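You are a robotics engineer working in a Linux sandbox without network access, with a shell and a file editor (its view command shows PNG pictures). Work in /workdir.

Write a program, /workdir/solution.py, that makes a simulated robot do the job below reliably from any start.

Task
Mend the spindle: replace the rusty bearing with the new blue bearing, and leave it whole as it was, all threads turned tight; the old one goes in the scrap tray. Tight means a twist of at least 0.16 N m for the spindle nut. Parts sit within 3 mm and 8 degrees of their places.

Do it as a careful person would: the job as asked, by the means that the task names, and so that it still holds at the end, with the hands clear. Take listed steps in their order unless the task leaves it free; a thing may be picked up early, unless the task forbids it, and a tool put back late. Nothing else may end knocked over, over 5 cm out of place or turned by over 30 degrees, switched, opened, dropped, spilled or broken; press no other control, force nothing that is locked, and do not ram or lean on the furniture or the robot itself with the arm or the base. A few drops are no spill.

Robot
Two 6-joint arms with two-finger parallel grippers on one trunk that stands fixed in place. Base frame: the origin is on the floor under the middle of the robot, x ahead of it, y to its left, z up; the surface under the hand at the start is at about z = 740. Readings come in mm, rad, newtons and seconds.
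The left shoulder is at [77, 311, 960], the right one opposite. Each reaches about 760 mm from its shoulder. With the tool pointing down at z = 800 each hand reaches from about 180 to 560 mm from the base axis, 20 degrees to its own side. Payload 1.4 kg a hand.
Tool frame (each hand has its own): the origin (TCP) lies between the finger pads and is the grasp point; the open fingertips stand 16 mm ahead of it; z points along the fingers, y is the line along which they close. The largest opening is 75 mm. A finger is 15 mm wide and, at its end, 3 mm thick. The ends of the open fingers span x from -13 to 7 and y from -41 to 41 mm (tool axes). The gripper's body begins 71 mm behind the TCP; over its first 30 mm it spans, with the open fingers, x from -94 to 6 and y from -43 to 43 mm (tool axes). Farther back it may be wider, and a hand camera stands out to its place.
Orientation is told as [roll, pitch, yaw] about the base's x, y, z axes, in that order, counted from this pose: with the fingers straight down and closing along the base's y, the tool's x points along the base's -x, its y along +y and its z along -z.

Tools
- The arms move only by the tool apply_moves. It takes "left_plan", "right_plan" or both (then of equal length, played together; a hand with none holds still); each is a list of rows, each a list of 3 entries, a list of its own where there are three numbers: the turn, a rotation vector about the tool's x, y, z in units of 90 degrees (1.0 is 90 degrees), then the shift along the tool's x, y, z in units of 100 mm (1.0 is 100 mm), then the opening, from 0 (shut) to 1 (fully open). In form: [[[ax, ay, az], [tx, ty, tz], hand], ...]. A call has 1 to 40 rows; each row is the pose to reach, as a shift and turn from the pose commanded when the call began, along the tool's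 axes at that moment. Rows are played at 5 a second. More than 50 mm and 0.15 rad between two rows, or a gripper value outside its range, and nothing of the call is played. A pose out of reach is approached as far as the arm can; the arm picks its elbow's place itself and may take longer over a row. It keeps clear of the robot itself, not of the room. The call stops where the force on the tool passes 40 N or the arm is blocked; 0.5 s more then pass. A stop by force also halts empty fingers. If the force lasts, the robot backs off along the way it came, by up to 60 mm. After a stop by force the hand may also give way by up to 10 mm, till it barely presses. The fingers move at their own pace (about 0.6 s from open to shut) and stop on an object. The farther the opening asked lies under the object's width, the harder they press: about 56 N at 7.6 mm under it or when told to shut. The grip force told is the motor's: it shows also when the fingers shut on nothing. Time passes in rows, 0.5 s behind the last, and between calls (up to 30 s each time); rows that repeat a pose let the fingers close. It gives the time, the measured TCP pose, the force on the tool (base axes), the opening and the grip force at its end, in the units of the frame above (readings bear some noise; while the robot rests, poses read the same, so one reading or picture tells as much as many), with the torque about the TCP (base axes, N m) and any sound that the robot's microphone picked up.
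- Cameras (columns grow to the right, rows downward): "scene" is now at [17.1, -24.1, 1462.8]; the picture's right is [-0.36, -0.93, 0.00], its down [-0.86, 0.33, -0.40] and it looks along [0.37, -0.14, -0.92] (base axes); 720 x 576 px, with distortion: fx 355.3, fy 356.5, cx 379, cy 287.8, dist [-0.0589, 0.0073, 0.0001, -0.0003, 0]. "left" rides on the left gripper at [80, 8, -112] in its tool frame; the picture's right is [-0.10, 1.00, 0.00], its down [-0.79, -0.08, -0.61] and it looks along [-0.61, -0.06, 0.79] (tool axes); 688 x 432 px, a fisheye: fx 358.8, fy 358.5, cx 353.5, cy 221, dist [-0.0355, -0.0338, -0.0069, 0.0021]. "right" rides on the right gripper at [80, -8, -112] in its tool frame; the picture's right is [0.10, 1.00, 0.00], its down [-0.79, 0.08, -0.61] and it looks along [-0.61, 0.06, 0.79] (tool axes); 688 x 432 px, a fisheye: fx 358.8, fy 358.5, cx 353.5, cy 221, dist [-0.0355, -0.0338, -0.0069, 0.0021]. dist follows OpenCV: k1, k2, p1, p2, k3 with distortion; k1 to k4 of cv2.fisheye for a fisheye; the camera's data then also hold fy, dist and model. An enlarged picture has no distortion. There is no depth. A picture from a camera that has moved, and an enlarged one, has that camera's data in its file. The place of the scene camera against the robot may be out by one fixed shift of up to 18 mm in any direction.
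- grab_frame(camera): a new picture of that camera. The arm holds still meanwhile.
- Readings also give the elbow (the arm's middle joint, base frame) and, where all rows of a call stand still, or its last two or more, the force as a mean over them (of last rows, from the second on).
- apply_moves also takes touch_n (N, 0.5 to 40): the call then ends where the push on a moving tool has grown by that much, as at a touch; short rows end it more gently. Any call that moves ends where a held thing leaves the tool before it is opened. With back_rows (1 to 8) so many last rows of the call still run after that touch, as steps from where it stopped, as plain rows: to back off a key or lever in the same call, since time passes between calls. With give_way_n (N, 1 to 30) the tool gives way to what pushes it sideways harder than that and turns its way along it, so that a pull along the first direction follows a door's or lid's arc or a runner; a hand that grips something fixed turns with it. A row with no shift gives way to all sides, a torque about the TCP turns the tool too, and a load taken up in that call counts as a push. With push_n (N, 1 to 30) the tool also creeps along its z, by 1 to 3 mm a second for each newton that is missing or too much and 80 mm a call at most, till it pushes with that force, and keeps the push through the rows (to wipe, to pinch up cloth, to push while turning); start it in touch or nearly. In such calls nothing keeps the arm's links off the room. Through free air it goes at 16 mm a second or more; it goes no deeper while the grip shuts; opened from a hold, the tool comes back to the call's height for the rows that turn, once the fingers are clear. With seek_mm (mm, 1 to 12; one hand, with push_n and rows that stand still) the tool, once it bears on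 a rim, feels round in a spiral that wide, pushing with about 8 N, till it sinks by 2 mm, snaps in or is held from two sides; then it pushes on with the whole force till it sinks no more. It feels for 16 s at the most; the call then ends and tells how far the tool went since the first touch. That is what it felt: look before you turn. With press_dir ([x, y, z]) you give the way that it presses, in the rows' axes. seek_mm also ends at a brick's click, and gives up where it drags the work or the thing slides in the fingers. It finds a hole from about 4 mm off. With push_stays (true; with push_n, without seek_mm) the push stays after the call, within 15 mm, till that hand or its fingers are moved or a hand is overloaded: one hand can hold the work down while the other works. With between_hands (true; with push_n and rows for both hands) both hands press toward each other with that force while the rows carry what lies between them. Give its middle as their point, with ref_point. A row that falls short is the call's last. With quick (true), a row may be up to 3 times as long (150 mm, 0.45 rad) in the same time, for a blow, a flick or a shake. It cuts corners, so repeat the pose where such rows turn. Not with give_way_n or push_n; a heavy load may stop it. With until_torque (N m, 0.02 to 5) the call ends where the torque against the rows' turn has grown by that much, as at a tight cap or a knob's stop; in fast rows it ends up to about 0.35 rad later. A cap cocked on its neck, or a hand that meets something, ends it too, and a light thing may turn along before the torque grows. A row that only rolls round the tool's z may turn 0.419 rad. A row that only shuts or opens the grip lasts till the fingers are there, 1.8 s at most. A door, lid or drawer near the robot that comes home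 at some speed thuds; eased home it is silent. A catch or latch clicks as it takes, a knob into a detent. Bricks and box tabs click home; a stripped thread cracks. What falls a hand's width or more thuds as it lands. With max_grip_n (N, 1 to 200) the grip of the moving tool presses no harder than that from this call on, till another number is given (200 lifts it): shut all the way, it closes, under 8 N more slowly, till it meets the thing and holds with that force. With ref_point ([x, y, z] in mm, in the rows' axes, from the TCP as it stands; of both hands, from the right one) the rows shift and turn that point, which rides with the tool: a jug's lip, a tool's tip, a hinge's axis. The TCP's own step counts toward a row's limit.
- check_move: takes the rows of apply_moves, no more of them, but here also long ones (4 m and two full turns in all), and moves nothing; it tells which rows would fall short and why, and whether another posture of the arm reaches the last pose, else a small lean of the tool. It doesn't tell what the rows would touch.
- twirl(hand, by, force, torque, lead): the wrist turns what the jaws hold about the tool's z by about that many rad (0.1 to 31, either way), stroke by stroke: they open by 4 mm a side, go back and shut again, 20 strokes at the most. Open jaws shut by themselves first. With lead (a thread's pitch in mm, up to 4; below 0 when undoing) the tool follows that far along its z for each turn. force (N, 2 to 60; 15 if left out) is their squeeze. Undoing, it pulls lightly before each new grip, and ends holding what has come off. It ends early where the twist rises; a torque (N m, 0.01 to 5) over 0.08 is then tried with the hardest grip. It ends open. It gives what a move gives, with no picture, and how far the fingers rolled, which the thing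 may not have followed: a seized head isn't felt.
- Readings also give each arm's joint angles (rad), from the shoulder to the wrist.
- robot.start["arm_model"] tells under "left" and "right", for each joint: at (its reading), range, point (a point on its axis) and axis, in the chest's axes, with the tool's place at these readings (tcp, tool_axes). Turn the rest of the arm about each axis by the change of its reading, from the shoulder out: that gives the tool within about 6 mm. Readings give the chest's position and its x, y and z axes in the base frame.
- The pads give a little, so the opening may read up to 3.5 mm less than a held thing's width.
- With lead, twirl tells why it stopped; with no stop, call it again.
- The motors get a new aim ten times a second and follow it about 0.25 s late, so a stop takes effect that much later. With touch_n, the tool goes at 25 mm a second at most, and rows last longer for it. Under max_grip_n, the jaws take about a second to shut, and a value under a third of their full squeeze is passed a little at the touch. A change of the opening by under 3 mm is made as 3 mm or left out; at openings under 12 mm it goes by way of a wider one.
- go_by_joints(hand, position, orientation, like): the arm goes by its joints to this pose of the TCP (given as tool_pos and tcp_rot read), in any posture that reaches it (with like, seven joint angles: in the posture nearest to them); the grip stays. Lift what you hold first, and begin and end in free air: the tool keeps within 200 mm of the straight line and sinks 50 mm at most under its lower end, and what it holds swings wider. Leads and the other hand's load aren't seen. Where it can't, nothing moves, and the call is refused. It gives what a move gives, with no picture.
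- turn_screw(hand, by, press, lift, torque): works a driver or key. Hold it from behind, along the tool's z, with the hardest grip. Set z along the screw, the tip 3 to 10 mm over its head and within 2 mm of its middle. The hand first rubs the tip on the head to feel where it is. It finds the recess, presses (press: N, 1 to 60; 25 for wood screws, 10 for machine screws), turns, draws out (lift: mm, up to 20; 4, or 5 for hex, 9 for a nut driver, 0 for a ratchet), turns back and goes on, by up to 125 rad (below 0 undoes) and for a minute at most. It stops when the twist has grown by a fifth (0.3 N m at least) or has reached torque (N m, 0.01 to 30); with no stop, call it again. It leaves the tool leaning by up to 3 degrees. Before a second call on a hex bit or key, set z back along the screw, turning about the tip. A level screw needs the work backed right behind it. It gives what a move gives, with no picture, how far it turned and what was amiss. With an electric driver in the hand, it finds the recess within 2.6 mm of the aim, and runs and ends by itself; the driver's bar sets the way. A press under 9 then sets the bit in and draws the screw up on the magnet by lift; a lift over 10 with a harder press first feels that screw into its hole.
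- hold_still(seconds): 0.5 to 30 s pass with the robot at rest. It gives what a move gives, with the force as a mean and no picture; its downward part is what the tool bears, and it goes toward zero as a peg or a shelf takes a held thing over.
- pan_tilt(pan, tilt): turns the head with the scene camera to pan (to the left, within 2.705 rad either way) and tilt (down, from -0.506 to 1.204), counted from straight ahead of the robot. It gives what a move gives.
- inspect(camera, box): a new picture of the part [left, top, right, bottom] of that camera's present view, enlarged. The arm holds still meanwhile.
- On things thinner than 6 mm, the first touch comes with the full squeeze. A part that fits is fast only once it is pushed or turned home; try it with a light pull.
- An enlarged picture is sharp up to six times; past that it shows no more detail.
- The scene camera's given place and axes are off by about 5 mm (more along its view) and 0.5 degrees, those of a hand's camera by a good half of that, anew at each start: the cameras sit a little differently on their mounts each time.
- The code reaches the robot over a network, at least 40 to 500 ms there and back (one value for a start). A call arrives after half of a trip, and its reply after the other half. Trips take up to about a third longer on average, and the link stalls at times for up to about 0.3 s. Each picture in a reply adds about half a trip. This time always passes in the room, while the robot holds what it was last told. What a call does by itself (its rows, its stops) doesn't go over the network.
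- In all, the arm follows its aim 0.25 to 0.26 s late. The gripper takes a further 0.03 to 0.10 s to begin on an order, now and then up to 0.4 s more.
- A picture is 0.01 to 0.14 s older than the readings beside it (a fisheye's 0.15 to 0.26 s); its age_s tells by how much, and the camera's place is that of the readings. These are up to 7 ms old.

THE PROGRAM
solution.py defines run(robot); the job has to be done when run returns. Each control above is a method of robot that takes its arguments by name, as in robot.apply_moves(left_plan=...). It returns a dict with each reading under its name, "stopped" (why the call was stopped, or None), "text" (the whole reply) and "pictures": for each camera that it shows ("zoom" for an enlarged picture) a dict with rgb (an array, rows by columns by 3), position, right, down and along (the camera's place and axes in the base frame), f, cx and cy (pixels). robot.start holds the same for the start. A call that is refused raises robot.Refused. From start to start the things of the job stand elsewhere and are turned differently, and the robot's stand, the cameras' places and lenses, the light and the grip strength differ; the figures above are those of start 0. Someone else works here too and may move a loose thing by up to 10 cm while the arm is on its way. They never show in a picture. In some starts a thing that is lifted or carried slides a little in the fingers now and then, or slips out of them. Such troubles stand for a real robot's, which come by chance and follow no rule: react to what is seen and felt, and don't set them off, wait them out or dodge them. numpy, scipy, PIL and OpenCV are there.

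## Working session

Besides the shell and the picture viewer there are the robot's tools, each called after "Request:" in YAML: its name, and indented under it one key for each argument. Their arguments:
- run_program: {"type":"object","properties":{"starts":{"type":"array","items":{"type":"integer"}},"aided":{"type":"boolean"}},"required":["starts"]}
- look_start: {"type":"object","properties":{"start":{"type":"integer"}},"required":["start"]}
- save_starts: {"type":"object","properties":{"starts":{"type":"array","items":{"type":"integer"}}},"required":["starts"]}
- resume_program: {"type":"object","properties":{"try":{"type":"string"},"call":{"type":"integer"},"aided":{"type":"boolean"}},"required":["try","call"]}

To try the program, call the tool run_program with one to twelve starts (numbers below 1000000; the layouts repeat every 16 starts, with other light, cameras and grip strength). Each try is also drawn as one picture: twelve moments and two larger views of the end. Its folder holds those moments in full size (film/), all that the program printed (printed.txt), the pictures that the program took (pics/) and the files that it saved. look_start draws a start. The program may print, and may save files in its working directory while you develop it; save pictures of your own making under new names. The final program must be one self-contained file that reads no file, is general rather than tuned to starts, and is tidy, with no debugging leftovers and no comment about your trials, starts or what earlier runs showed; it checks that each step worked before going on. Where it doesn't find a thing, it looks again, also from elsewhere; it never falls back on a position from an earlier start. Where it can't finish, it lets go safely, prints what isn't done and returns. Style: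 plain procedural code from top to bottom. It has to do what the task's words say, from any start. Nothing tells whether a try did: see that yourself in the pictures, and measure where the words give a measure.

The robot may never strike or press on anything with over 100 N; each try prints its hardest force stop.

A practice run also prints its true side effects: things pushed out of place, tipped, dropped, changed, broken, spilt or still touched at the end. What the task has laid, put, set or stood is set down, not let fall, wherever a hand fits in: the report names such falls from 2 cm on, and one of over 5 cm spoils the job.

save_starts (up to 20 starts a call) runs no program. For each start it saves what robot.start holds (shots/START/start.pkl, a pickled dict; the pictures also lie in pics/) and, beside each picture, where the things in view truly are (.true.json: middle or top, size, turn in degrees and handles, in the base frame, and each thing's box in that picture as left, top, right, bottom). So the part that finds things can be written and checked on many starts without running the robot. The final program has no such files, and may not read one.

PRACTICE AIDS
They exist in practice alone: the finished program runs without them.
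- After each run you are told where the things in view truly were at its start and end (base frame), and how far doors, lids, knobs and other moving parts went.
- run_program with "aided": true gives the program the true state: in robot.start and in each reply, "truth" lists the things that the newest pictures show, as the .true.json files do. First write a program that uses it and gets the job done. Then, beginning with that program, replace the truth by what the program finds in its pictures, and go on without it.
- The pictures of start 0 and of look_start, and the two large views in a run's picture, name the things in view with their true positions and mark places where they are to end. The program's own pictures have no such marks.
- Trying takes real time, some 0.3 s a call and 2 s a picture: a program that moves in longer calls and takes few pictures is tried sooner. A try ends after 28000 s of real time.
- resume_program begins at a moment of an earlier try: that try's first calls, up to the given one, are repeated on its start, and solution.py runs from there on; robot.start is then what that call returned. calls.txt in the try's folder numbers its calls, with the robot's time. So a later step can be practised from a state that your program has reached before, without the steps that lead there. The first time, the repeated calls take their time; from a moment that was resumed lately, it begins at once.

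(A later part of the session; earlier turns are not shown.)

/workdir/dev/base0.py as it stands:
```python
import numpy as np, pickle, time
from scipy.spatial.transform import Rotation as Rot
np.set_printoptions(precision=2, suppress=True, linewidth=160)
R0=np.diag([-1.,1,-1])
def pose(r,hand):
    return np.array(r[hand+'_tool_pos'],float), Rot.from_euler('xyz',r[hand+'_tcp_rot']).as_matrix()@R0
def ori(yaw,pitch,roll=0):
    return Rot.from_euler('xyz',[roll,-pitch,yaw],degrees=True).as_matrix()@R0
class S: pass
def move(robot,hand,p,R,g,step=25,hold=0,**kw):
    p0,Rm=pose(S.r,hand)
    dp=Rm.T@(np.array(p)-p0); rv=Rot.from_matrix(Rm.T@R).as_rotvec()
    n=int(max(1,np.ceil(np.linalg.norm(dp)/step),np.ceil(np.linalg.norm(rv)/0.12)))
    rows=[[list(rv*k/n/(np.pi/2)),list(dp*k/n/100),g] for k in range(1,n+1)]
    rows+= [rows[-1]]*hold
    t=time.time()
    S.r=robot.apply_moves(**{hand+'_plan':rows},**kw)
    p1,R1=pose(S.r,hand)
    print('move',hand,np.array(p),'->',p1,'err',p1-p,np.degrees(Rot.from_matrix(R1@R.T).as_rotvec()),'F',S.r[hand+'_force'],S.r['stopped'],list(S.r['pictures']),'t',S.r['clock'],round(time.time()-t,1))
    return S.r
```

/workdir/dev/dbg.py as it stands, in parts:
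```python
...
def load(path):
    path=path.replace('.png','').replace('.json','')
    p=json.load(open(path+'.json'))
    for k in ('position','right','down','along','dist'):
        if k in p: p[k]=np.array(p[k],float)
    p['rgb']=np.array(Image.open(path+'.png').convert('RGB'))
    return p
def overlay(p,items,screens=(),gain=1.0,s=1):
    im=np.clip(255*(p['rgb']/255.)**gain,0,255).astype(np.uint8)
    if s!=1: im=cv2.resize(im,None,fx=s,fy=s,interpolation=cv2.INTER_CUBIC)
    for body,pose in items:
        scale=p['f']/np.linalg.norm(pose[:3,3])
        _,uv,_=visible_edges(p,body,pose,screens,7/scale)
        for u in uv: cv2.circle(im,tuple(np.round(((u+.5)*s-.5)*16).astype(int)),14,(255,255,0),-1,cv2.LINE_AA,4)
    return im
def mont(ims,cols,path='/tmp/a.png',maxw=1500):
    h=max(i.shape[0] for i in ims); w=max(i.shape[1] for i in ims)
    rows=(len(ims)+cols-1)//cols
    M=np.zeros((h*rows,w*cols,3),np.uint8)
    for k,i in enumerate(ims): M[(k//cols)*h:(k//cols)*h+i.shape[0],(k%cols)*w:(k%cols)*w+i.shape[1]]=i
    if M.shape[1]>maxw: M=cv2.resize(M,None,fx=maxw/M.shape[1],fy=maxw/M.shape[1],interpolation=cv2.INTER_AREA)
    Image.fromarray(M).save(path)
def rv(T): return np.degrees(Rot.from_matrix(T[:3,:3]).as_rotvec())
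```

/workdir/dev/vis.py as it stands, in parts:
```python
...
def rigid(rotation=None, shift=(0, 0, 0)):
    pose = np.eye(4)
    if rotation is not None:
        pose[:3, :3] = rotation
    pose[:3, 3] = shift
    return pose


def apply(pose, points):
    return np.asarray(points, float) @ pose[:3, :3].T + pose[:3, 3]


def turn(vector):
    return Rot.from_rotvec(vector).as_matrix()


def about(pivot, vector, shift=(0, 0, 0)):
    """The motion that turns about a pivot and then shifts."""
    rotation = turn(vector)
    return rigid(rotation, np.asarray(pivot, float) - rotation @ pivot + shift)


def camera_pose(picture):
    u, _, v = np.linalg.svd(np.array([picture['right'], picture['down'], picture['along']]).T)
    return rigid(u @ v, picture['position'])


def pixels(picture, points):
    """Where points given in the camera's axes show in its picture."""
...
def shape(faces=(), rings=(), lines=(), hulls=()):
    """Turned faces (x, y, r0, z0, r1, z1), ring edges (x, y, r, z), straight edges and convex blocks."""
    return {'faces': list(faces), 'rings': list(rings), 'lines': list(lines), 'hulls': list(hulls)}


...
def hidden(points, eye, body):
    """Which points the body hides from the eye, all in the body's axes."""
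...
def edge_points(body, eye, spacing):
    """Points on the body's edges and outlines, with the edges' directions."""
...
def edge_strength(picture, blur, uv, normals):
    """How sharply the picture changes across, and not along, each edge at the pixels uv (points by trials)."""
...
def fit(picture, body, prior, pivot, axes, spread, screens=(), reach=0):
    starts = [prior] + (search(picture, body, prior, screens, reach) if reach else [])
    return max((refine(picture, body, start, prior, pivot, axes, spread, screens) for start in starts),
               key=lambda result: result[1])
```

View /tmp/a.png

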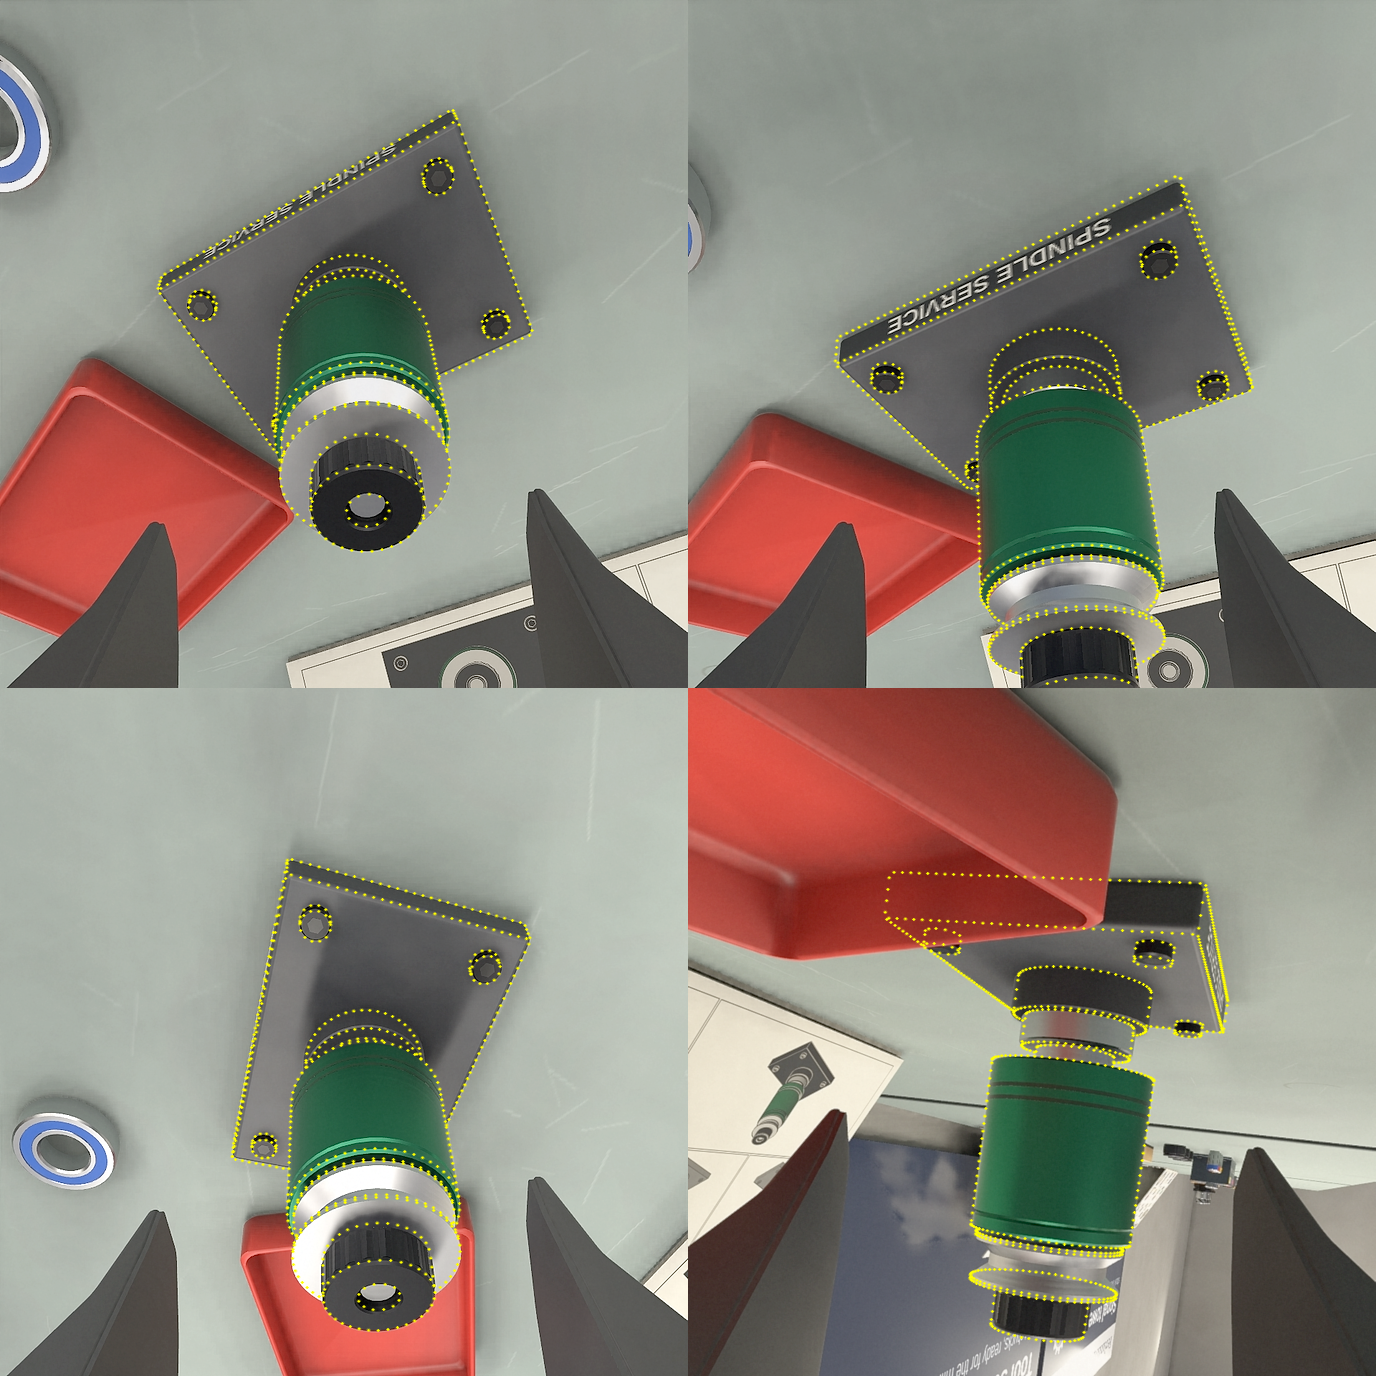

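```bash
cd /workdir/dev; cat base0.py - > ../solution.py <<'E'
def run(robot):
    S.r=robot.start
    r=move(robot,'left',[400,380,850],ori(10,0),1)
    for g in (1,0.7,0.4,0.1):
        r=robot.apply_moves(left_plan=[[[0,0,0],[0,0,0],g]]*3)
        print(r['left_gripper_width'])
        r=robot.inspect(camera='left',box=[200,130,500,430])
        r=robot.inspect(camera='left',box=[240,130,470,260])
    S.r=r=robot.apply_moves(left_plan=[[[0,0,0],[0,0,0],1]]*3)
    r=move(robot,'left',[330,120,950],ori(0,0),1)
    r=move(robot,'right',[330,-100,950],ori(0,20),1)
    r=move(robot,'right',[330,-10,940],ori(90,50),1)
    r=robot.inspect(camera='right',box=[220,100,480,360])
    r=move(robot,'right',[330,-250,950],ori(0,20),1)
    r=move(robot,'left',[430,250,930],ori(-10,20),1)
    def step(d,hold=0):
        p0,Rm=pose(S.r,'left')
        S.r=robot.apply_moves(left_plan=[[[0,0,0],list(Rm.T@np.array(d)/100),1]]*(1+hold))
        p1,R1=pose(S.r,'left')
        print(d,'->',p1-p0,np.degrees(Rot.from_matrix(R1@Rm.T).as_rotvec()),S.r['left_force'],S.r['left_wrist_torque'],S.r['clock'])
    step([0,0,0]);step([0,0,0],5)
    for ax in range(3):
        for s in (1,-1):
            for k in range(8):
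                d=[0,0,0]; d[ax]=s*(1.5 if ax<2 else 2.5); step(d)
        step([0,0,0],5)
E
```

```text
(no output)
```

Request:
run_program:
  starts: [11]

```text
start 11: the program ran to its end; ended at 86 s after 73 calls; force stops 0; side effects: none; picture: runs/005_start11/film.png
truly, at the start (base frame, mm): blue bearing middle [429.0, -46.0, 746.0], turned 80.0 degrees; spindle housing middle [530.0, 250.0, 807.0], turned -90.0 degrees; belt pulley middle [530.0, 250.0, 841.0], turned -90.0 degrees; spindle nut middle [530.0, 250.0, 861.0], turned -90.0 degrees; scrap tray top [449.0, 113.0, 744.0], turned -169.0 degrees; scrap tray middle [449.0, 113.0, 753.0], turned -169.0 degrees
truly, at the end (base frame, mm): blue bearing middle [429.0, -46.0, 746.0], turned 80.0 degrees; spindle housing middle [530.0, 250.0, 807.0], turned -90.0 degrees; belt pulley middle [530.0, 250.0, 841.0], turned -90.0 degrees; spindle nut middle [530.0, 250.0, 861.0], turned -90.0 degrees; scrap tray top [449.0, 113.0, 744.0], turned -169.0 degrees; scrap tray middle [449.0, 113.0, 753.0], turned -169.0 degrees
.5, 0] -> [ 0.2  1.1 -0.1] [0. 0. 0.] [3.5, -1.0, 0.0] [0.05, 0.01, 0.08] 57.3
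[0, 1.5, 0] -> [0. 1. 0.] [0. 0. 0.] [3.4, -1.0, 0.5] [0.05, 0.04, 0.05] 58.4
[0, -1.5, 0] -> [-0.1  0.   0. ] [0. 0. 0.] [2.6, -0.7, 0.1] [0.05, 0.01, 0.01] 59.4
[0, -1.5, 0] -> [ 0.  -0.7  0.1] [-0.    0.   -0.11] [3.0, -0.4, -0.5] [0.04, 0.04, 0.02] 60.4
[0, -1.5, 0] -> [-0.1 -0.5  0. ] [-0.   -0.   -0.06] [3.2, -0.8, 0.8] [0.08, 0.0, 0.01] 61.4
[0, -1.5, 0] -> [-0.2 -1.1  0. ] [ 0.   -0.   -0.11] [3.2, 0.5, 0.9] [0.07, 0.01, 0.0] 62.4
[0, -1.5, 0] -> [-0.1 -1.1  0. ] [0. 0. 0.] [3.0, -0.4, -0.7] [0.04, 0.0, -0.04] 63.4
[0, -1.5, 0] -> [-0.1 -1.2  0. ] [ 0.   -0.   -0.11] [3.1, 1.7, -0.2] [0.0, 0.02, -0.03] 64.4
[0, -1.5, 0] -> [-0.4 -1.4 -0.1] [-0.11  0.02 -0.04] [2.0, 0.2, 0.1] [0.03, 0.02, -0.07] 65.4
[0, -1.5, 0] -> [ 0. -1.  0.] [0. 0. 0.] [1.7, 0.0, 0.1] [0.04, 0.03, -0.04] 66.3
[0, 0, 0] -> [ 0.  -0.2  0.1] [-0.02 -0.11 -0.  ] [1.6, -0.1, 0.6] [0.01, 0.02, -0.01] 68.3
[0, 0, 2.5] -> [0.  0.  0.2] [0. 0. 0.] [-0.5, 0.8, -1.4] [0.03, -0.04, -0.01] 69.3
[0, 0, 2.5] -> [-1.5  0.2  0.3] [-0.04  0.41 -0.04] [0.3, 1.4, -2.2] [0.01, -0.03, -0.02] 70.3
[0, 0, 2.5] -> [-0.1 -0.3  2. ] [0.02 0.11 0.  ] [-0.3, -0.2, -2.6] [0.03, -0.06, -0.07] 71.3
[0, 0, 2.5] -> [0.1 0.  2.1] [0. 0. 0.] [0.3, 0.9, -1.6] [-0.01, -0.05, -0.08] 72.3
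[0, 0, 2.5] -> [ 0.2 -0.1  2. ] [ 0.02  0.11 -0.  ] [-0.4, 0.0, -2.9] [0.0, -0.04, -0.05] 73.2
[0, 0, 2.5] -> [ 0.4 -0.1  2. ] [0. 0. 0.] [1.3, 1.4, -2.5] [0.01, -0.02, -0.03] 74.2
[0, 0, 2.5] -> [-0.2  0.   2.3] [0. 0. 0.] [0.0, 1.3, -3.4] [0.04, -0.04, -0.09] 75.2
[0, 0, 2.5] -> [ 0.  -0.2  2.4] [0. 0. 0.] [0.8, 0.1, -3.2] [0.03, -0.07, -0.02] 76.2
[0, 0, -2.5] -> [-0.2 -0.2  0.7] [-0.02 -0.11  0.  ] [1.5, 0.0, 0.6] [0.06, 0.02, -0.01] 77.2
[0, 0, -2.5] -> [ 0.8 -0.4  0.4] [-0.04 -0.23 -0.  ] [5.7, 0.8, 1.7] [0.02, 0.11, -0.09] 78.2
[0, 0, -2.5] -> [ 1.5 -0.1  0. ] [-0.06 -0.34  0.  ] [2.9, -0.5, 1.8] [-0.02, 0.06, -0.01] 79.2
[0, 0, -2.5] -> [-0.5 -0.2 -3. ] [0. 0. 0.] [0.9, 1.5, -0.1] [0.05, 0.09, -0.01] 80.2
[0, 0, -2.5] -> [ 1.5  0.  -0.5] [-0.05 -0.28 -0.  ] [2.1, -0.4, 1.1] [0.03, 0.06, 0.0] 81.2
[0, 0, -2.5] -> [-0.5 -0.1 -2.2] [0. 0. 0.] [3.0, 0.0, 1.0] [0.0, 0.06, -0.02] 82.2
[0, 0, -2.5] -> [-0.8  0.  -3.3] [ 0.01  0.06 -0.  ] [1.3, 0.3, 0.9] [-0.02, 0.04, -0.01] 83.1
[0, 0, -2.5] -> [ 0.8  0.2 -1.1] [-0.06 -0.34  0.  ] [5.2, -0.9, 2.3] [0.07, 0.08, -0.01] 84.2
[0, 0, 0] -> [-0.3 -0.2 -0.3] [0. 0. 0.] [3.2, 0.8, -0.1] [0.03, 0.04, -0.05] 86.1
```

```bash
cd /workdir; head -42 runs/005_start11/printed.txt; ls runs/005_start11/pics/*zoom.png; cd dev; python3 -c "
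from dbg import *
import glob
f=sorted(glob.glob('../runs/005_start11/pics/*zoom.png'))
g=lambda p:(255*(load(p)['rgb']/255.)**.55).astype(np.uint8)
mont([g(f[i]) for i in (0,4,8,6)],2)
"
```

```text
move left [400 380 850] -> [396.  376.7 852.8] err [-4.  -3.3  2.8] [-0.43  0.16  0.03] F [-7.4, -1.6, -0.9] None [] t 2.5 1.0
74.9
53.0
29.9
8.1
move left [330 120 950] -> [331.3 122.8 949.4] err [ 1.3  2.8 -0.6] [-0.29 -0.11 -0.17] F [-4.2, 3.4, -1.6] None [] t 17.1 1.3
move right [ 330 -100  950] -> [ 326.8 -102.5  942.3] err [-3.2 -2.5 -7.7] [-0.54  1.49 -0.07] F [-1.0, -1.7, -3.2] None [] t 19.6 1.3
move right [330 -10 940] -> [331.8  -7.7 948.4] err [1.8 2.3 8.4] [ 0.21 -1.39 -0.46] F [-4.6, -2.4, -0.9] None [] t 23.2 1.5
move right [ 330 -250  950] -> [ 332.5 -248.3  947.5] err [ 2.5  1.7 -2.5] [ 0.49 -0.11  1.09] F [-1.2, -0.6, -0.1] None [] t 27.2 1.5
move left [430 250 930] -> [431.  248.7 927.2] err [ 1.  -1.3 -2.8] [0.91 0.83 0.36] F [5.7, -3.3, 1.0] None [] t 29.4 0.9
[0, 0, 0] -> [-0.1  0.2 -0.1] [ 0.11 -0.02  0.04] [4.2, -1.4, 0.3] [0.0, 0.06, 0.05] 30.4
[0, 0, 0] -> [ 0.   0.1 -0.1] [0. 0. 0.] [3.7, -1.9, 0.6] [0.04, 0.03, 0.05] 32.4
[1.5, 0, 0] -> [ 0.3  0.3 -0.2] [0. 0. 0.] [1.8, -0.1, 0.9] [0.01, 0.04, 0.06] 33.4
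[1.5, 0, 0] -> [ 0.1  0.1 -0.1] [0. 0. 0.] [-3.2, -1.1, -1.2] [0.06, 0.01, 0.05] 34.4
[1.5, 0, 0] -> [0.1 0.9 0.2] [-0.   -0.    0.11] [-3.2, -0.9, -1.2] [0.07, 0.03, 0.02] 35.5
[1.5, 0, 0] -> [ 1.4 -0.4  1.1] [-0.03 -0.17 -0.  ] [-6.5, -0.8, -1.6] [0.06, 0.02, 0.09] 36.5
[1.5, 0, 0] -> [ 1.5 -0.1  0.8] [-0.04 -0.23 -0.  ] [-5.5, -0.3, -1.1] [0.08, 0.01, 0.03] 37.4
[1.5, 0, 0] -> [ 2.5 -0.4  0.6] [-0.03 -0.17  0.  ] [-5.5, 0.6, -1.7] [0.05, -0.01, 0.09] 38.4
[1.5, 0, 0] -> [ 1.2 -0.1 -0.6] [0. 0. 0.] [-5.1, 0.3, -1.5] [0.03, 0.0, 0.03] 39.4
[1.5, 0, 0] -> [ 1.9  0.1 -0.5] [0. 0. 0.] [-4.5, -0.3, -2.3] [0.03, -0.05, 0.04] 40.4
[-1.5, 0, 0] -> [0.  0.2 0.2] [0. 0. 0.] [-0.9, -0.3, -0.4] [0.06, 0.0, 0.04] 41.4
[-1.5, 0, 0] -> [0.  0.1 0.1] [0. 0. 0.] [0.9, -1.0, 0.1] [0.03, -0.01, 0.04] 42.4
[-1.5, 0, 0] -> [-0.1 -0.1  0. ] [-0.    0.   -0.11] [2.3, -0.7, 0.6] [0.04, 0.01, 0.02] 43.3
[-1.5, 0, 0] -> [-1.8  0.1 -1.6] [0.05 0.28 0.11] [3.2, -0.4, 0.9] [0.03, -0.01, 0.02] 44.3
[-1.5, 0, 0] -> [-1.3  0.1 -0.8] [ 0.04  0.23 -0.11] [3.8, -0.6, 0.2] [0.04, 0.01, 0.03] 45.4
[-1.5, 0, 0] -> [-2.6  0.4 -0.9] [ 0.03  0.17 -0.  ] [4.4, -0.4, 1.7] [0.06, 0.05, 0.07] 46.4
[-1.5, 0, 0] -> [-1.2  0.4  0.2] [-0.    0.    0.11] [5.9, -2.1, 1.8] [0.05, 0.04, 0.05] 47.4
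[-1.5, 0, 0] -> [-1.9 -0.1 -0.1] [ 0.02  0.11 -0.11] [3.7, -0.4, 1.0] [0.03, 0.06, 0.03] 48.4
[0, 0, 0] -> [-0.1  0.  -0.1] [0. 0. 0.] [3.5, -0.6, 0.3] [0.04, 0.03, 0.06] 50.4
[0, 1.5, 0] -> [-0.3  0.5  0.2] [ 0.   -0.    0.11] [4.1, -0.9, 0.9] [0.01, 0.01, 0.04] 51.4
[0, 1.5, 0] -> [0.2 0.8 0.1] [-0.11  0.02 -0.04] [3.3, -0.2, 1.2] [0.01, 0.04, 0.08] 52.4
[0, 1.5, 0] -> [ 0.   1.9 -0.1] [0. 0. 0.] [2.9, -0.7, -0.3] [0.03, 0.02, 0.06] 53.3
[0, 1.5, 0] -> [0.2 1.6 0. ] [0. 0. 0.] [4.3, -1.3, 0.9] [0.01, 0.05, 0.06] 54.3
[0, 1.5, 0] -> [-0.6  1.2  0.4] [0. 0. 0.] [3.5, -1.2, -0.1] [0.06, 0.03, 0.1] 55.3
[0, 1.5, 0] -> [ 0.2  1.8 -0.2] [ 0.11 -0.02  0.04] [2.6, -1.3, 0.7] [0.04, 0.03, 0.04] 56.3
[0, 1.5, 0] -> [ 0.2  1.1 -0.1] [0. 0. 0.] [3.5, -1.0, 0.0] [0.05, 0.01, 0.08] 57.3
[0, 1.5, 0] -> [0. 1. 0.] [0. 0. 0.] [3.4, -1.0, 0.5] [0.05, 0.04, 0.05] 58.4
[0, -1.5, 0] -> [-0.1  0.   0. ] [0. 0. 0.] [2.6, -0.7, 0.1] [0.05, 0.01, 0.01] 59.4
[0, -1.5, 0] -> [ 0.  -0.7  0.1] [-0.    0.   -0.11] [3.0, -0.4, -0.5] [0.04, 0.04, 0.02] 60.4
[0, -1.5, 0] -> [-0.1 -0.5  0. ] [-0.   -0.   -0.06] [3.2, -0.8, 0.8] [0.08, 0.0, 0.01] 61.4
[0, -1.5, 0] -> [-0.2 -1.1  0. ] [ 0.   -0.   -0.11] [3.2, 0.5, 0.9] [0.07, 0.01, 0.0] 62.4
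[0, -1.5, 0] -> [-0.1 -1.1  0. ] [0. 0. 0.] [3.0, -0.4, -0.7] [0.04, 0.0, -0.04] 63.4
runs/005_start11/pics/003_zoom.png
runs/005_start11/pics/004_zoom.png
runs/005_start11/pics/007_zoom.png
runs/005_start11/pics/008_zoom.png
runs/005_start11/pics/010_zoom.png
runs/005_start11/pics/011_zoom.png
runs/005_start11/pics/013_zoom.png
runs/005_start11/pics/015_zoom.png
runs/005_start11/pics/022_zoom.png
```

View /tmp/a.png

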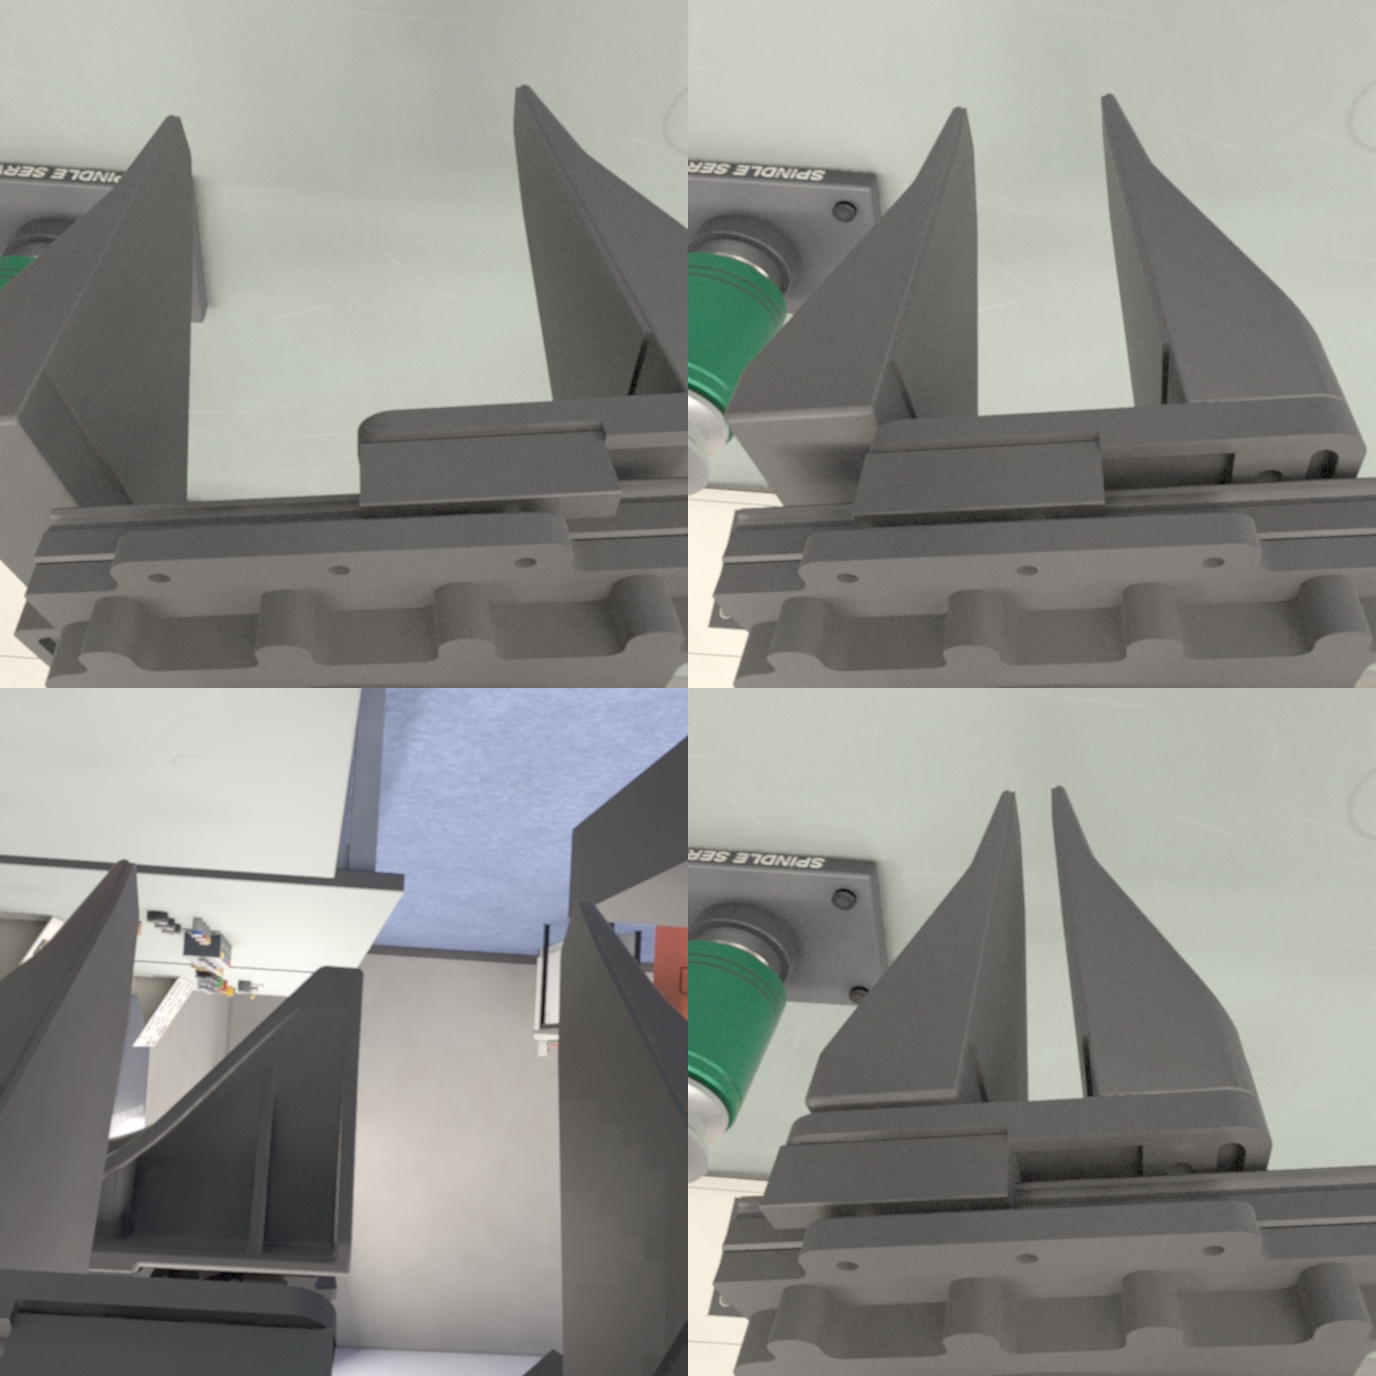

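```bash
cd /workdir/dev; cat > /tmp/t.py <<'E'
import sys,glob,time,pickle; sys.path.insert(0,'/workdir/dev')
from dbg import *
R0=np.diag([-1.,1,-1])
def tool(r,h): return rigid(Rot.from_euler('xyz',r[h+'_tcp_rot']).as_matrix()@R0,r[h+'_tool_pos'])
for s in range(0,16,3):
    d=pickle.load(open(f'/workdir/shots/{s}/start.pkl','rb'))
    for h in ('left','right'):
        p=d['pictures'][h]; C=np.linalg.inv(tool(d,h))@camera_pose(p)
        print(s,h,C[:3,3],rv(C),p['f'],p['fy'],p['cx'],p['cy'],p['dist'],p['rgb'].shape)
    p=d['pictures']['scene']; print(p['f'],p['fy'],p['cx'],p['cy'],p['dist'],p['rgb'].shape)
d=pickle.load(open(f'/workdir/shots/11/start.pkl','rb'))
C=np.linalg.inv(tool(d,'left'))@camera_pose(d['pictures']['left'])
f=sorted(glob.glob('../runs/005_start11/pics/*zoom.png'))
p=load(f[0])
def ray(u,v): return C[:3,:3]@np.array([(u-p['cx'])/p['f'],(v-p['cy'])/p['f'],1])
def onplane(u,v,ax,val):
    r=ray(u,v); return C[:3,3]+r*(val-C[ax,3])/r[ax]
def tri(obs):
    A=np.zeros((3,3));b=np.zeros(3)
    for (u,v),off in obs:
        r=ray(u,v); r/=np.linalg.norm(r); P=np.eye(3)-np.outer(r,r); A+=P; b+=P@(C[:3,3]-[0,off,0])
    return np.linalg.solve(A,b)
print('tipL',tri([((174,116),-37.45),((961-688,107),-14.95),((1008-688,791-688),-4.05)]))
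print('tipR',tri([((523,86),37.45),((1108-688,94),14.95),((1058-688,786-688),4.05)]))
print('kinkR',tri([((584,152),37.45),((1152-688,163),14.95),((1094-688,856-688),4.05)]))
print('farL',tri([((191,160),-37.45),((973-688,150),-14.95)]))
print('farR',tri([((514,130),37.45),((1104-688,140),14.95)]))
for u,v in [(179,120),(191,160),(191,240),(189,400),(187,498),(90,290),(45,372)]: print('L inner',onplane(u,v,1,-38.3))
for u,v in [(516,92),(514,130),(530,260),(553,398),(600,240),(648,333)]: print('R inner',onplane(u,v,1,36.7))
for u,v in [(1112,96),(1152,163),(1200,212),(1290,298),(1315,333),(1335,395)]: print('R outer',onplane(u-688,v,0,7)-[0,15,0])
for u,v in [(956,108),(918,175),(850,250),(745,372),(728,413)]: print('L outer',onplane(u-688,v,0,7)+[0,15,0])
E
python3 /tmp/t.py
```

```text
0 left [  79.58    7.14 -111.79] [-28.43 -31.26  91.8 ] 358.8 358.5 353.5 221.0 [-0.04 -0.03 -0.01  0.  ] (432, 688, 3)
0 right [  80.07   -7.85 -111.86] [-30.55 -27.7   81.06] 358.8 358.5 353.5 221.0 [-0.04 -0.03 -0.01  0.  ] (432, 688, 3)
355.3 356.5 379.0 287.8 [-0.06  0.01  0.   -0.    0.  ] (576, 720, 3)
3 left [  79.14    8.08 -111.94] [-28.49 -31.35  91.8 ] 358.8 358.5 353.5 221.0 [-0.04 -0.03 -0.01  0.  ] (432, 688, 3)
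3 right [  80.12   -7.54 -111.78] [-30.69 -27.64  81.06] 358.8 358.5 353.5 221.0 [-0.04 -0.03 -0.01  0.  ] (432, 688, 3)
325.0 326.1 379.0 287.8 [-0.06  0.01  0.   -0.    0.  ] (576, 720, 3)
6 left [  80.23    7.22 -112.01] [-28.48 -31.45  91.7 ] 358.8 358.5 353.5 221.0 [-0.04 -0.03 -0.01  0.  ] (432, 688, 3)
6 right [  79.84   -7.84 -112.1 ] [-30.56 -27.78  81.06] 358.8 358.5 353.5 221.0 [-0.04 -0.03 -0.01  0.  ] (432, 688, 3)
327.5 328.5 379.0 287.8 [-0.06  0.01  0.   -0.    0.  ] (576, 720, 3)
9 left [  80.18    6.99 -111.85] [-28.47 -31.29  91.8 ] 358.8 358.5 353.5 221.0 [-0.04 -0.03 -0.01  0.  ] (432, 688, 3)
9 right [  79.7    -7.66 -111.92] [-30.59 -27.67  81.11] 358.8 358.5 353.5 221.0 [-0.04 -0.03 -0.01  0.  ] (432, 688, 3)
400.8 402.1 379.0 287.8 [-0.06  0.01  0.   -0.    0.  ] (576, 720, 3)
12 left [  80.05    8.62 -112.07] [-28.38 -31.41  91.7 ] 358.8 358.5 353.5 221.0 [-0.04 -0.03 -0.01  0.  ] (432, 688, 3)
12 right [  80.7    -8.08 -111.92] [-30.54 -27.82  81.15] 358.8 358.5 353.5 221.0 [-0.04 -0.03 -0.01  0.  ] (432, 688, 3)
374.5 375.7 379.0 287.8 [-0.06  0.01  0.   -0.    0.  ] (576, 720, 3)
15 left [  79.1     8.63 -111.92] [-28.3  -31.43  91.74] 358.8 358.5 353.5 221.0 [-0.04 -0.03 -0.01  0.  ] (432, 688, 3)
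15 right [  80.42   -7.9  -111.9 ] [-30.5  -27.72  81.12] 358.8 358.5 353.5 221.0 [-0.04 -0.03 -0.01  0.  ] (432, 688, 3)
372.7 373.9 379.0 287.8 [-0.06  0.01  0.   -0.    0.  ] (576, 720, 3)
tipL [ 8.04 -2.96 14.6 ]
tipR [ 8.64  0.13 13.79]
kinkR [  7.37   6.38 -11.46]
farL [-3.37 -1.82 13.66]
farR [-3.15 -1.12 14.05]
L inner [  8.85 -38.3   11.03]
L inner [ -1.88 -38.3   10.91]
L inner [-13.58 -38.3   -3.74]
L inner [-33.91 -38.3  -31.31]
L inner [-44.68 -38.3  -46.72]
L inner [ 13.55 -38.3  -44.95]
L inner [ 15.26 -38.3  -60.86]
R inner [ 5.72 36.7  16.28]
R inner [-4.03 36.7  15.83]
R inner [-23.22  36.7   -7.68]
R inner [-36.85  36.7  -33.77]
R inner [ 14.03  36.7  -42.41]
R inner [ 15.61  36.7  -60.85]
R outer [ 7.    1.14 15.73]
R outer [  7.     6.46 -11.07]
R outer [  7.    12.56 -26.48]
R outer [  7.    21.52 -47.16]
R outer [  7.    22.92 -53.75]
R outer [  7.    22.15 -63.57]
L outer [ 7.   -4.25 16.27]
L outer [ 7.   -9.16 -8.94]
L outer [  7.   -17.88 -29.75]
L outer [  7.   -27.35 -54.42]
L outer [  7.   -27.21 -61.1 ]
```

```bash
cd /workdir/dev; cat > bundle.py <<'E'
from dbg import *
def bundle(views, params, sig, iters=(8,5,4,3,2,2,1.5), verbose=True):
    """views: dicts with p, make(params)->body, pose, prior, pivot, axes, spread, screens"""
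    names=list(sig); p0=dict(params); params=dict(params)
    n=len(names); N=n+6*len(views)
    for window in iters:
        H=np.zeros((N,N)); g=np.zeros(N); shares=[]
        for k,name in enumerate(names):
            H[k,k]+=sig[name]**-2; g[k]+=(p0[name]-params[name])/sig[name]**2
        centres=[]
        for vi,v in enumerate(views):
            p=v['p']; pose=v['pose']; body=v['make'](params)
            scale=p['f']/np.linalg.norm(pose[:3,3]); eye=np.linalg.inv(pose)[:3,3]
            sp=5.0137/scale
            P,T=edge_points(body,eye,sp)
            keep=~hidden(P,eye,body); X=apply(pose,P); uv=pixels(p,X); h,w=p['rgb'].shape[:2]
            keep&=(uv>3).all(1)&(uv<(w-4,h-4)).all(1)
            for s,pl in v.get('screens',()):
                b=np.linalg.inv(pl); keep&=~hidden(apply(b,X),b[:3,3],s)
            X=X[keep]; uv=uv[keep]; al=pixels(p,X+.1*T[keep]@pose[:3,:3].T)-uv; al/=np.linalg.norm(al,axis=1)[:,None]; nr=al[:,::-1]*(1,-1)
            off=np.arange(-2*window,2*window+.1,.5)
            st=edge_strength(p,1.2,uv[:,None]+off[:,None]*nr[:,None],nr)
            l,m,r=st[:,:-2],st[:,1:-1],st[:,2:]; pk=(m>l)&(m>=r)
            found=off[1:-1]+.5*np.where(pk,.5*(r-l)/np.maximum(2*m-l-r,1e-9),0)
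            worth=pk*m**2/(m**2+.025**2); f=worth/(1+(found/(.6*window))**2)**2
            b=f.argmax(1); rows=np.arange(len(X)); wt=f[rows,b]/(1.5*window)**2; d=found[rows,b]
            shares.append((worth*np.exp(-(found/2)**2)).max(1).mean())
            J=np.zeros((len(X),N))
            for k,name in enumerate(names):
                for e in (1e-3,-1e-3):
                    P2,_=edge_points(v['make']({**params,name:params[name]+e}),eye,sp)
                    if len(P2)==len(P): break
                J[:,k]=((pixels(p,apply(pose,P2[keep]))-uv)*nr).sum(1)/e
            mo=pose@np.linalg.inv(v['prior']); c=apply(mo,v['pivot']); ax=v['axes']; centres.append(c)
            state=np.r_[Rot.from_matrix(mo[:3,:3]).as_rotvec()@ax,(c-v['pivot'])@ax]
            moves=[np.cross(a,X-c) for a in ax.T]+[a+0*X for a in ax.T]
            s=slice(n+6*vi,n+6*vi+6)
            J[:,s]=np.stack([((pixels(p,X+1e-4*mv)-uv)*nr).sum(1)*1e4 for mv in moves],1)
            H+=J.T@(wt[:,None]*J); g+=J.T@(wt*d)
            H[s,s]+=np.diag(v['spread']**-2.); g[s]-=state/v['spread']**2
        for vi,v in enumerate(views):
            if 'same' in v:
                a=slice(n+6*vi,n+6*vi+6); b=slice(n+6*v['same'],n+6*v['same']+6); W=np.diag([1e10]*3+[1e6]*3)
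                H[a,a]+=W; H[b,b]+=W; H[a,b]-=W; H[b,a]-=W
        x=np.linalg.solve(H,g)
        for k,name in enumerate(names): params[name]+=x[k]
        for vi,v in enumerate(views):
            c=x[n+6*vi:n+6*vi+6]; v['pose']=about(centres[vi],v['axes']@c[:3],v['axes']@c[3:])@v['pose']
    sd=np.sqrt(np.diag(np.linalg.inv(H)))
    if verbose:
        print('shares',np.round(shares,2))
        print(', '.join(f'{nm}={params[nm]:.2f}({sd[k]:.2f})' for k,nm in enumerate(names)))
    return params
E
cat > /tmp/t.py <<'E'
import sys,glob,time,pickle; sys.path.insert(0,'/workdir/dev')
from bundle import *
Mn=rigid(turn(np.radians([-28.44,-31.36,91.76])),[80,8,-112])
par=dict(xa=-4.5,xb=-45,t0=2.8,t1=7.8,zk=-10,t2=22,x2=7,zt=16,xn=7)
def fing(q,w):
    L=[]
    for s in(-1,1):
        h=w/2
        L+=[((q['xa'],s*h,13),(q['xb'],s*h,-46)),((q['xn']-2,s*h,q['zt']),(-2,s*h,q['zt'])),((q['xn'],s*(h+q['t0']),13),(q['xn'],s*(h+q['t1']),q['zk'])),((q['xn'],s*(h+q['t1']),q['zk']),(q['x2'],s*(h+q['t2']),-46))]
        L+=[((q['xn']-1.5,s*(h+.3),q['zt']),(q['xn']-1.5,s*(h+2),q['zt']))]
    return shape(lines=L)
f=sorted(glob.glob('../runs/005_start11/pics/*zoom.png'))
views=[]
pr=np.linalg.inv(Mn)
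p=load(f[0]); pose,sh=fit(p,fing(par,74.9),pr,np.zeros(3),pr[:3,:3],np.array([.005]*3+[3]*3),reach=25); print(sh,np.linalg.inv(pose)[:3,3])
for i,w in zip(range(8),[74.9,74.9,53,53,29.9,29.9,8.1,8.1]):
    v=dict(p=load(f[i]),make=lambda q,w=w:fing(q,w),pose=pose.copy(),prior=pr,pivot=np.zeros(3),axes=pr[:3,:3],spread=np.array([.002]*3+[9]*3))
    if i: v['same']=0
    views.append(v)
q=bundle(views,par,dict(xa=2,xb=4,t0=1,t1=2,zk=2,t2=3,x2=3),iters=(10,8,6,5,4,3,2,2))
C=np.linalg.inv(views[0]['pose']); print(C[:3,3],rv(C))
mont([overlay(views[i]['p'],[(views[i]['make'](q),views[i]['pose'])],gain=.6) for i in (0,4,1,5)],2)
E
python3 /tmp/t.py
```

```text
0.5750255877382006 [  79.25    8.89 -112.86]
shares [0.67 0.64 0.7  0.76 0.62 0.74 0.58 0.71]
xa=-7.43(0.38), xb=-47.66(0.67), t0=3.30(0.11), t1=7.56(0.11), zk=-11.02(0.42), t2=21.89(0.32), x2=7.39(0.41)
[  77.88    8.94 -109.78] [-28.44 -31.36  91.75]
```

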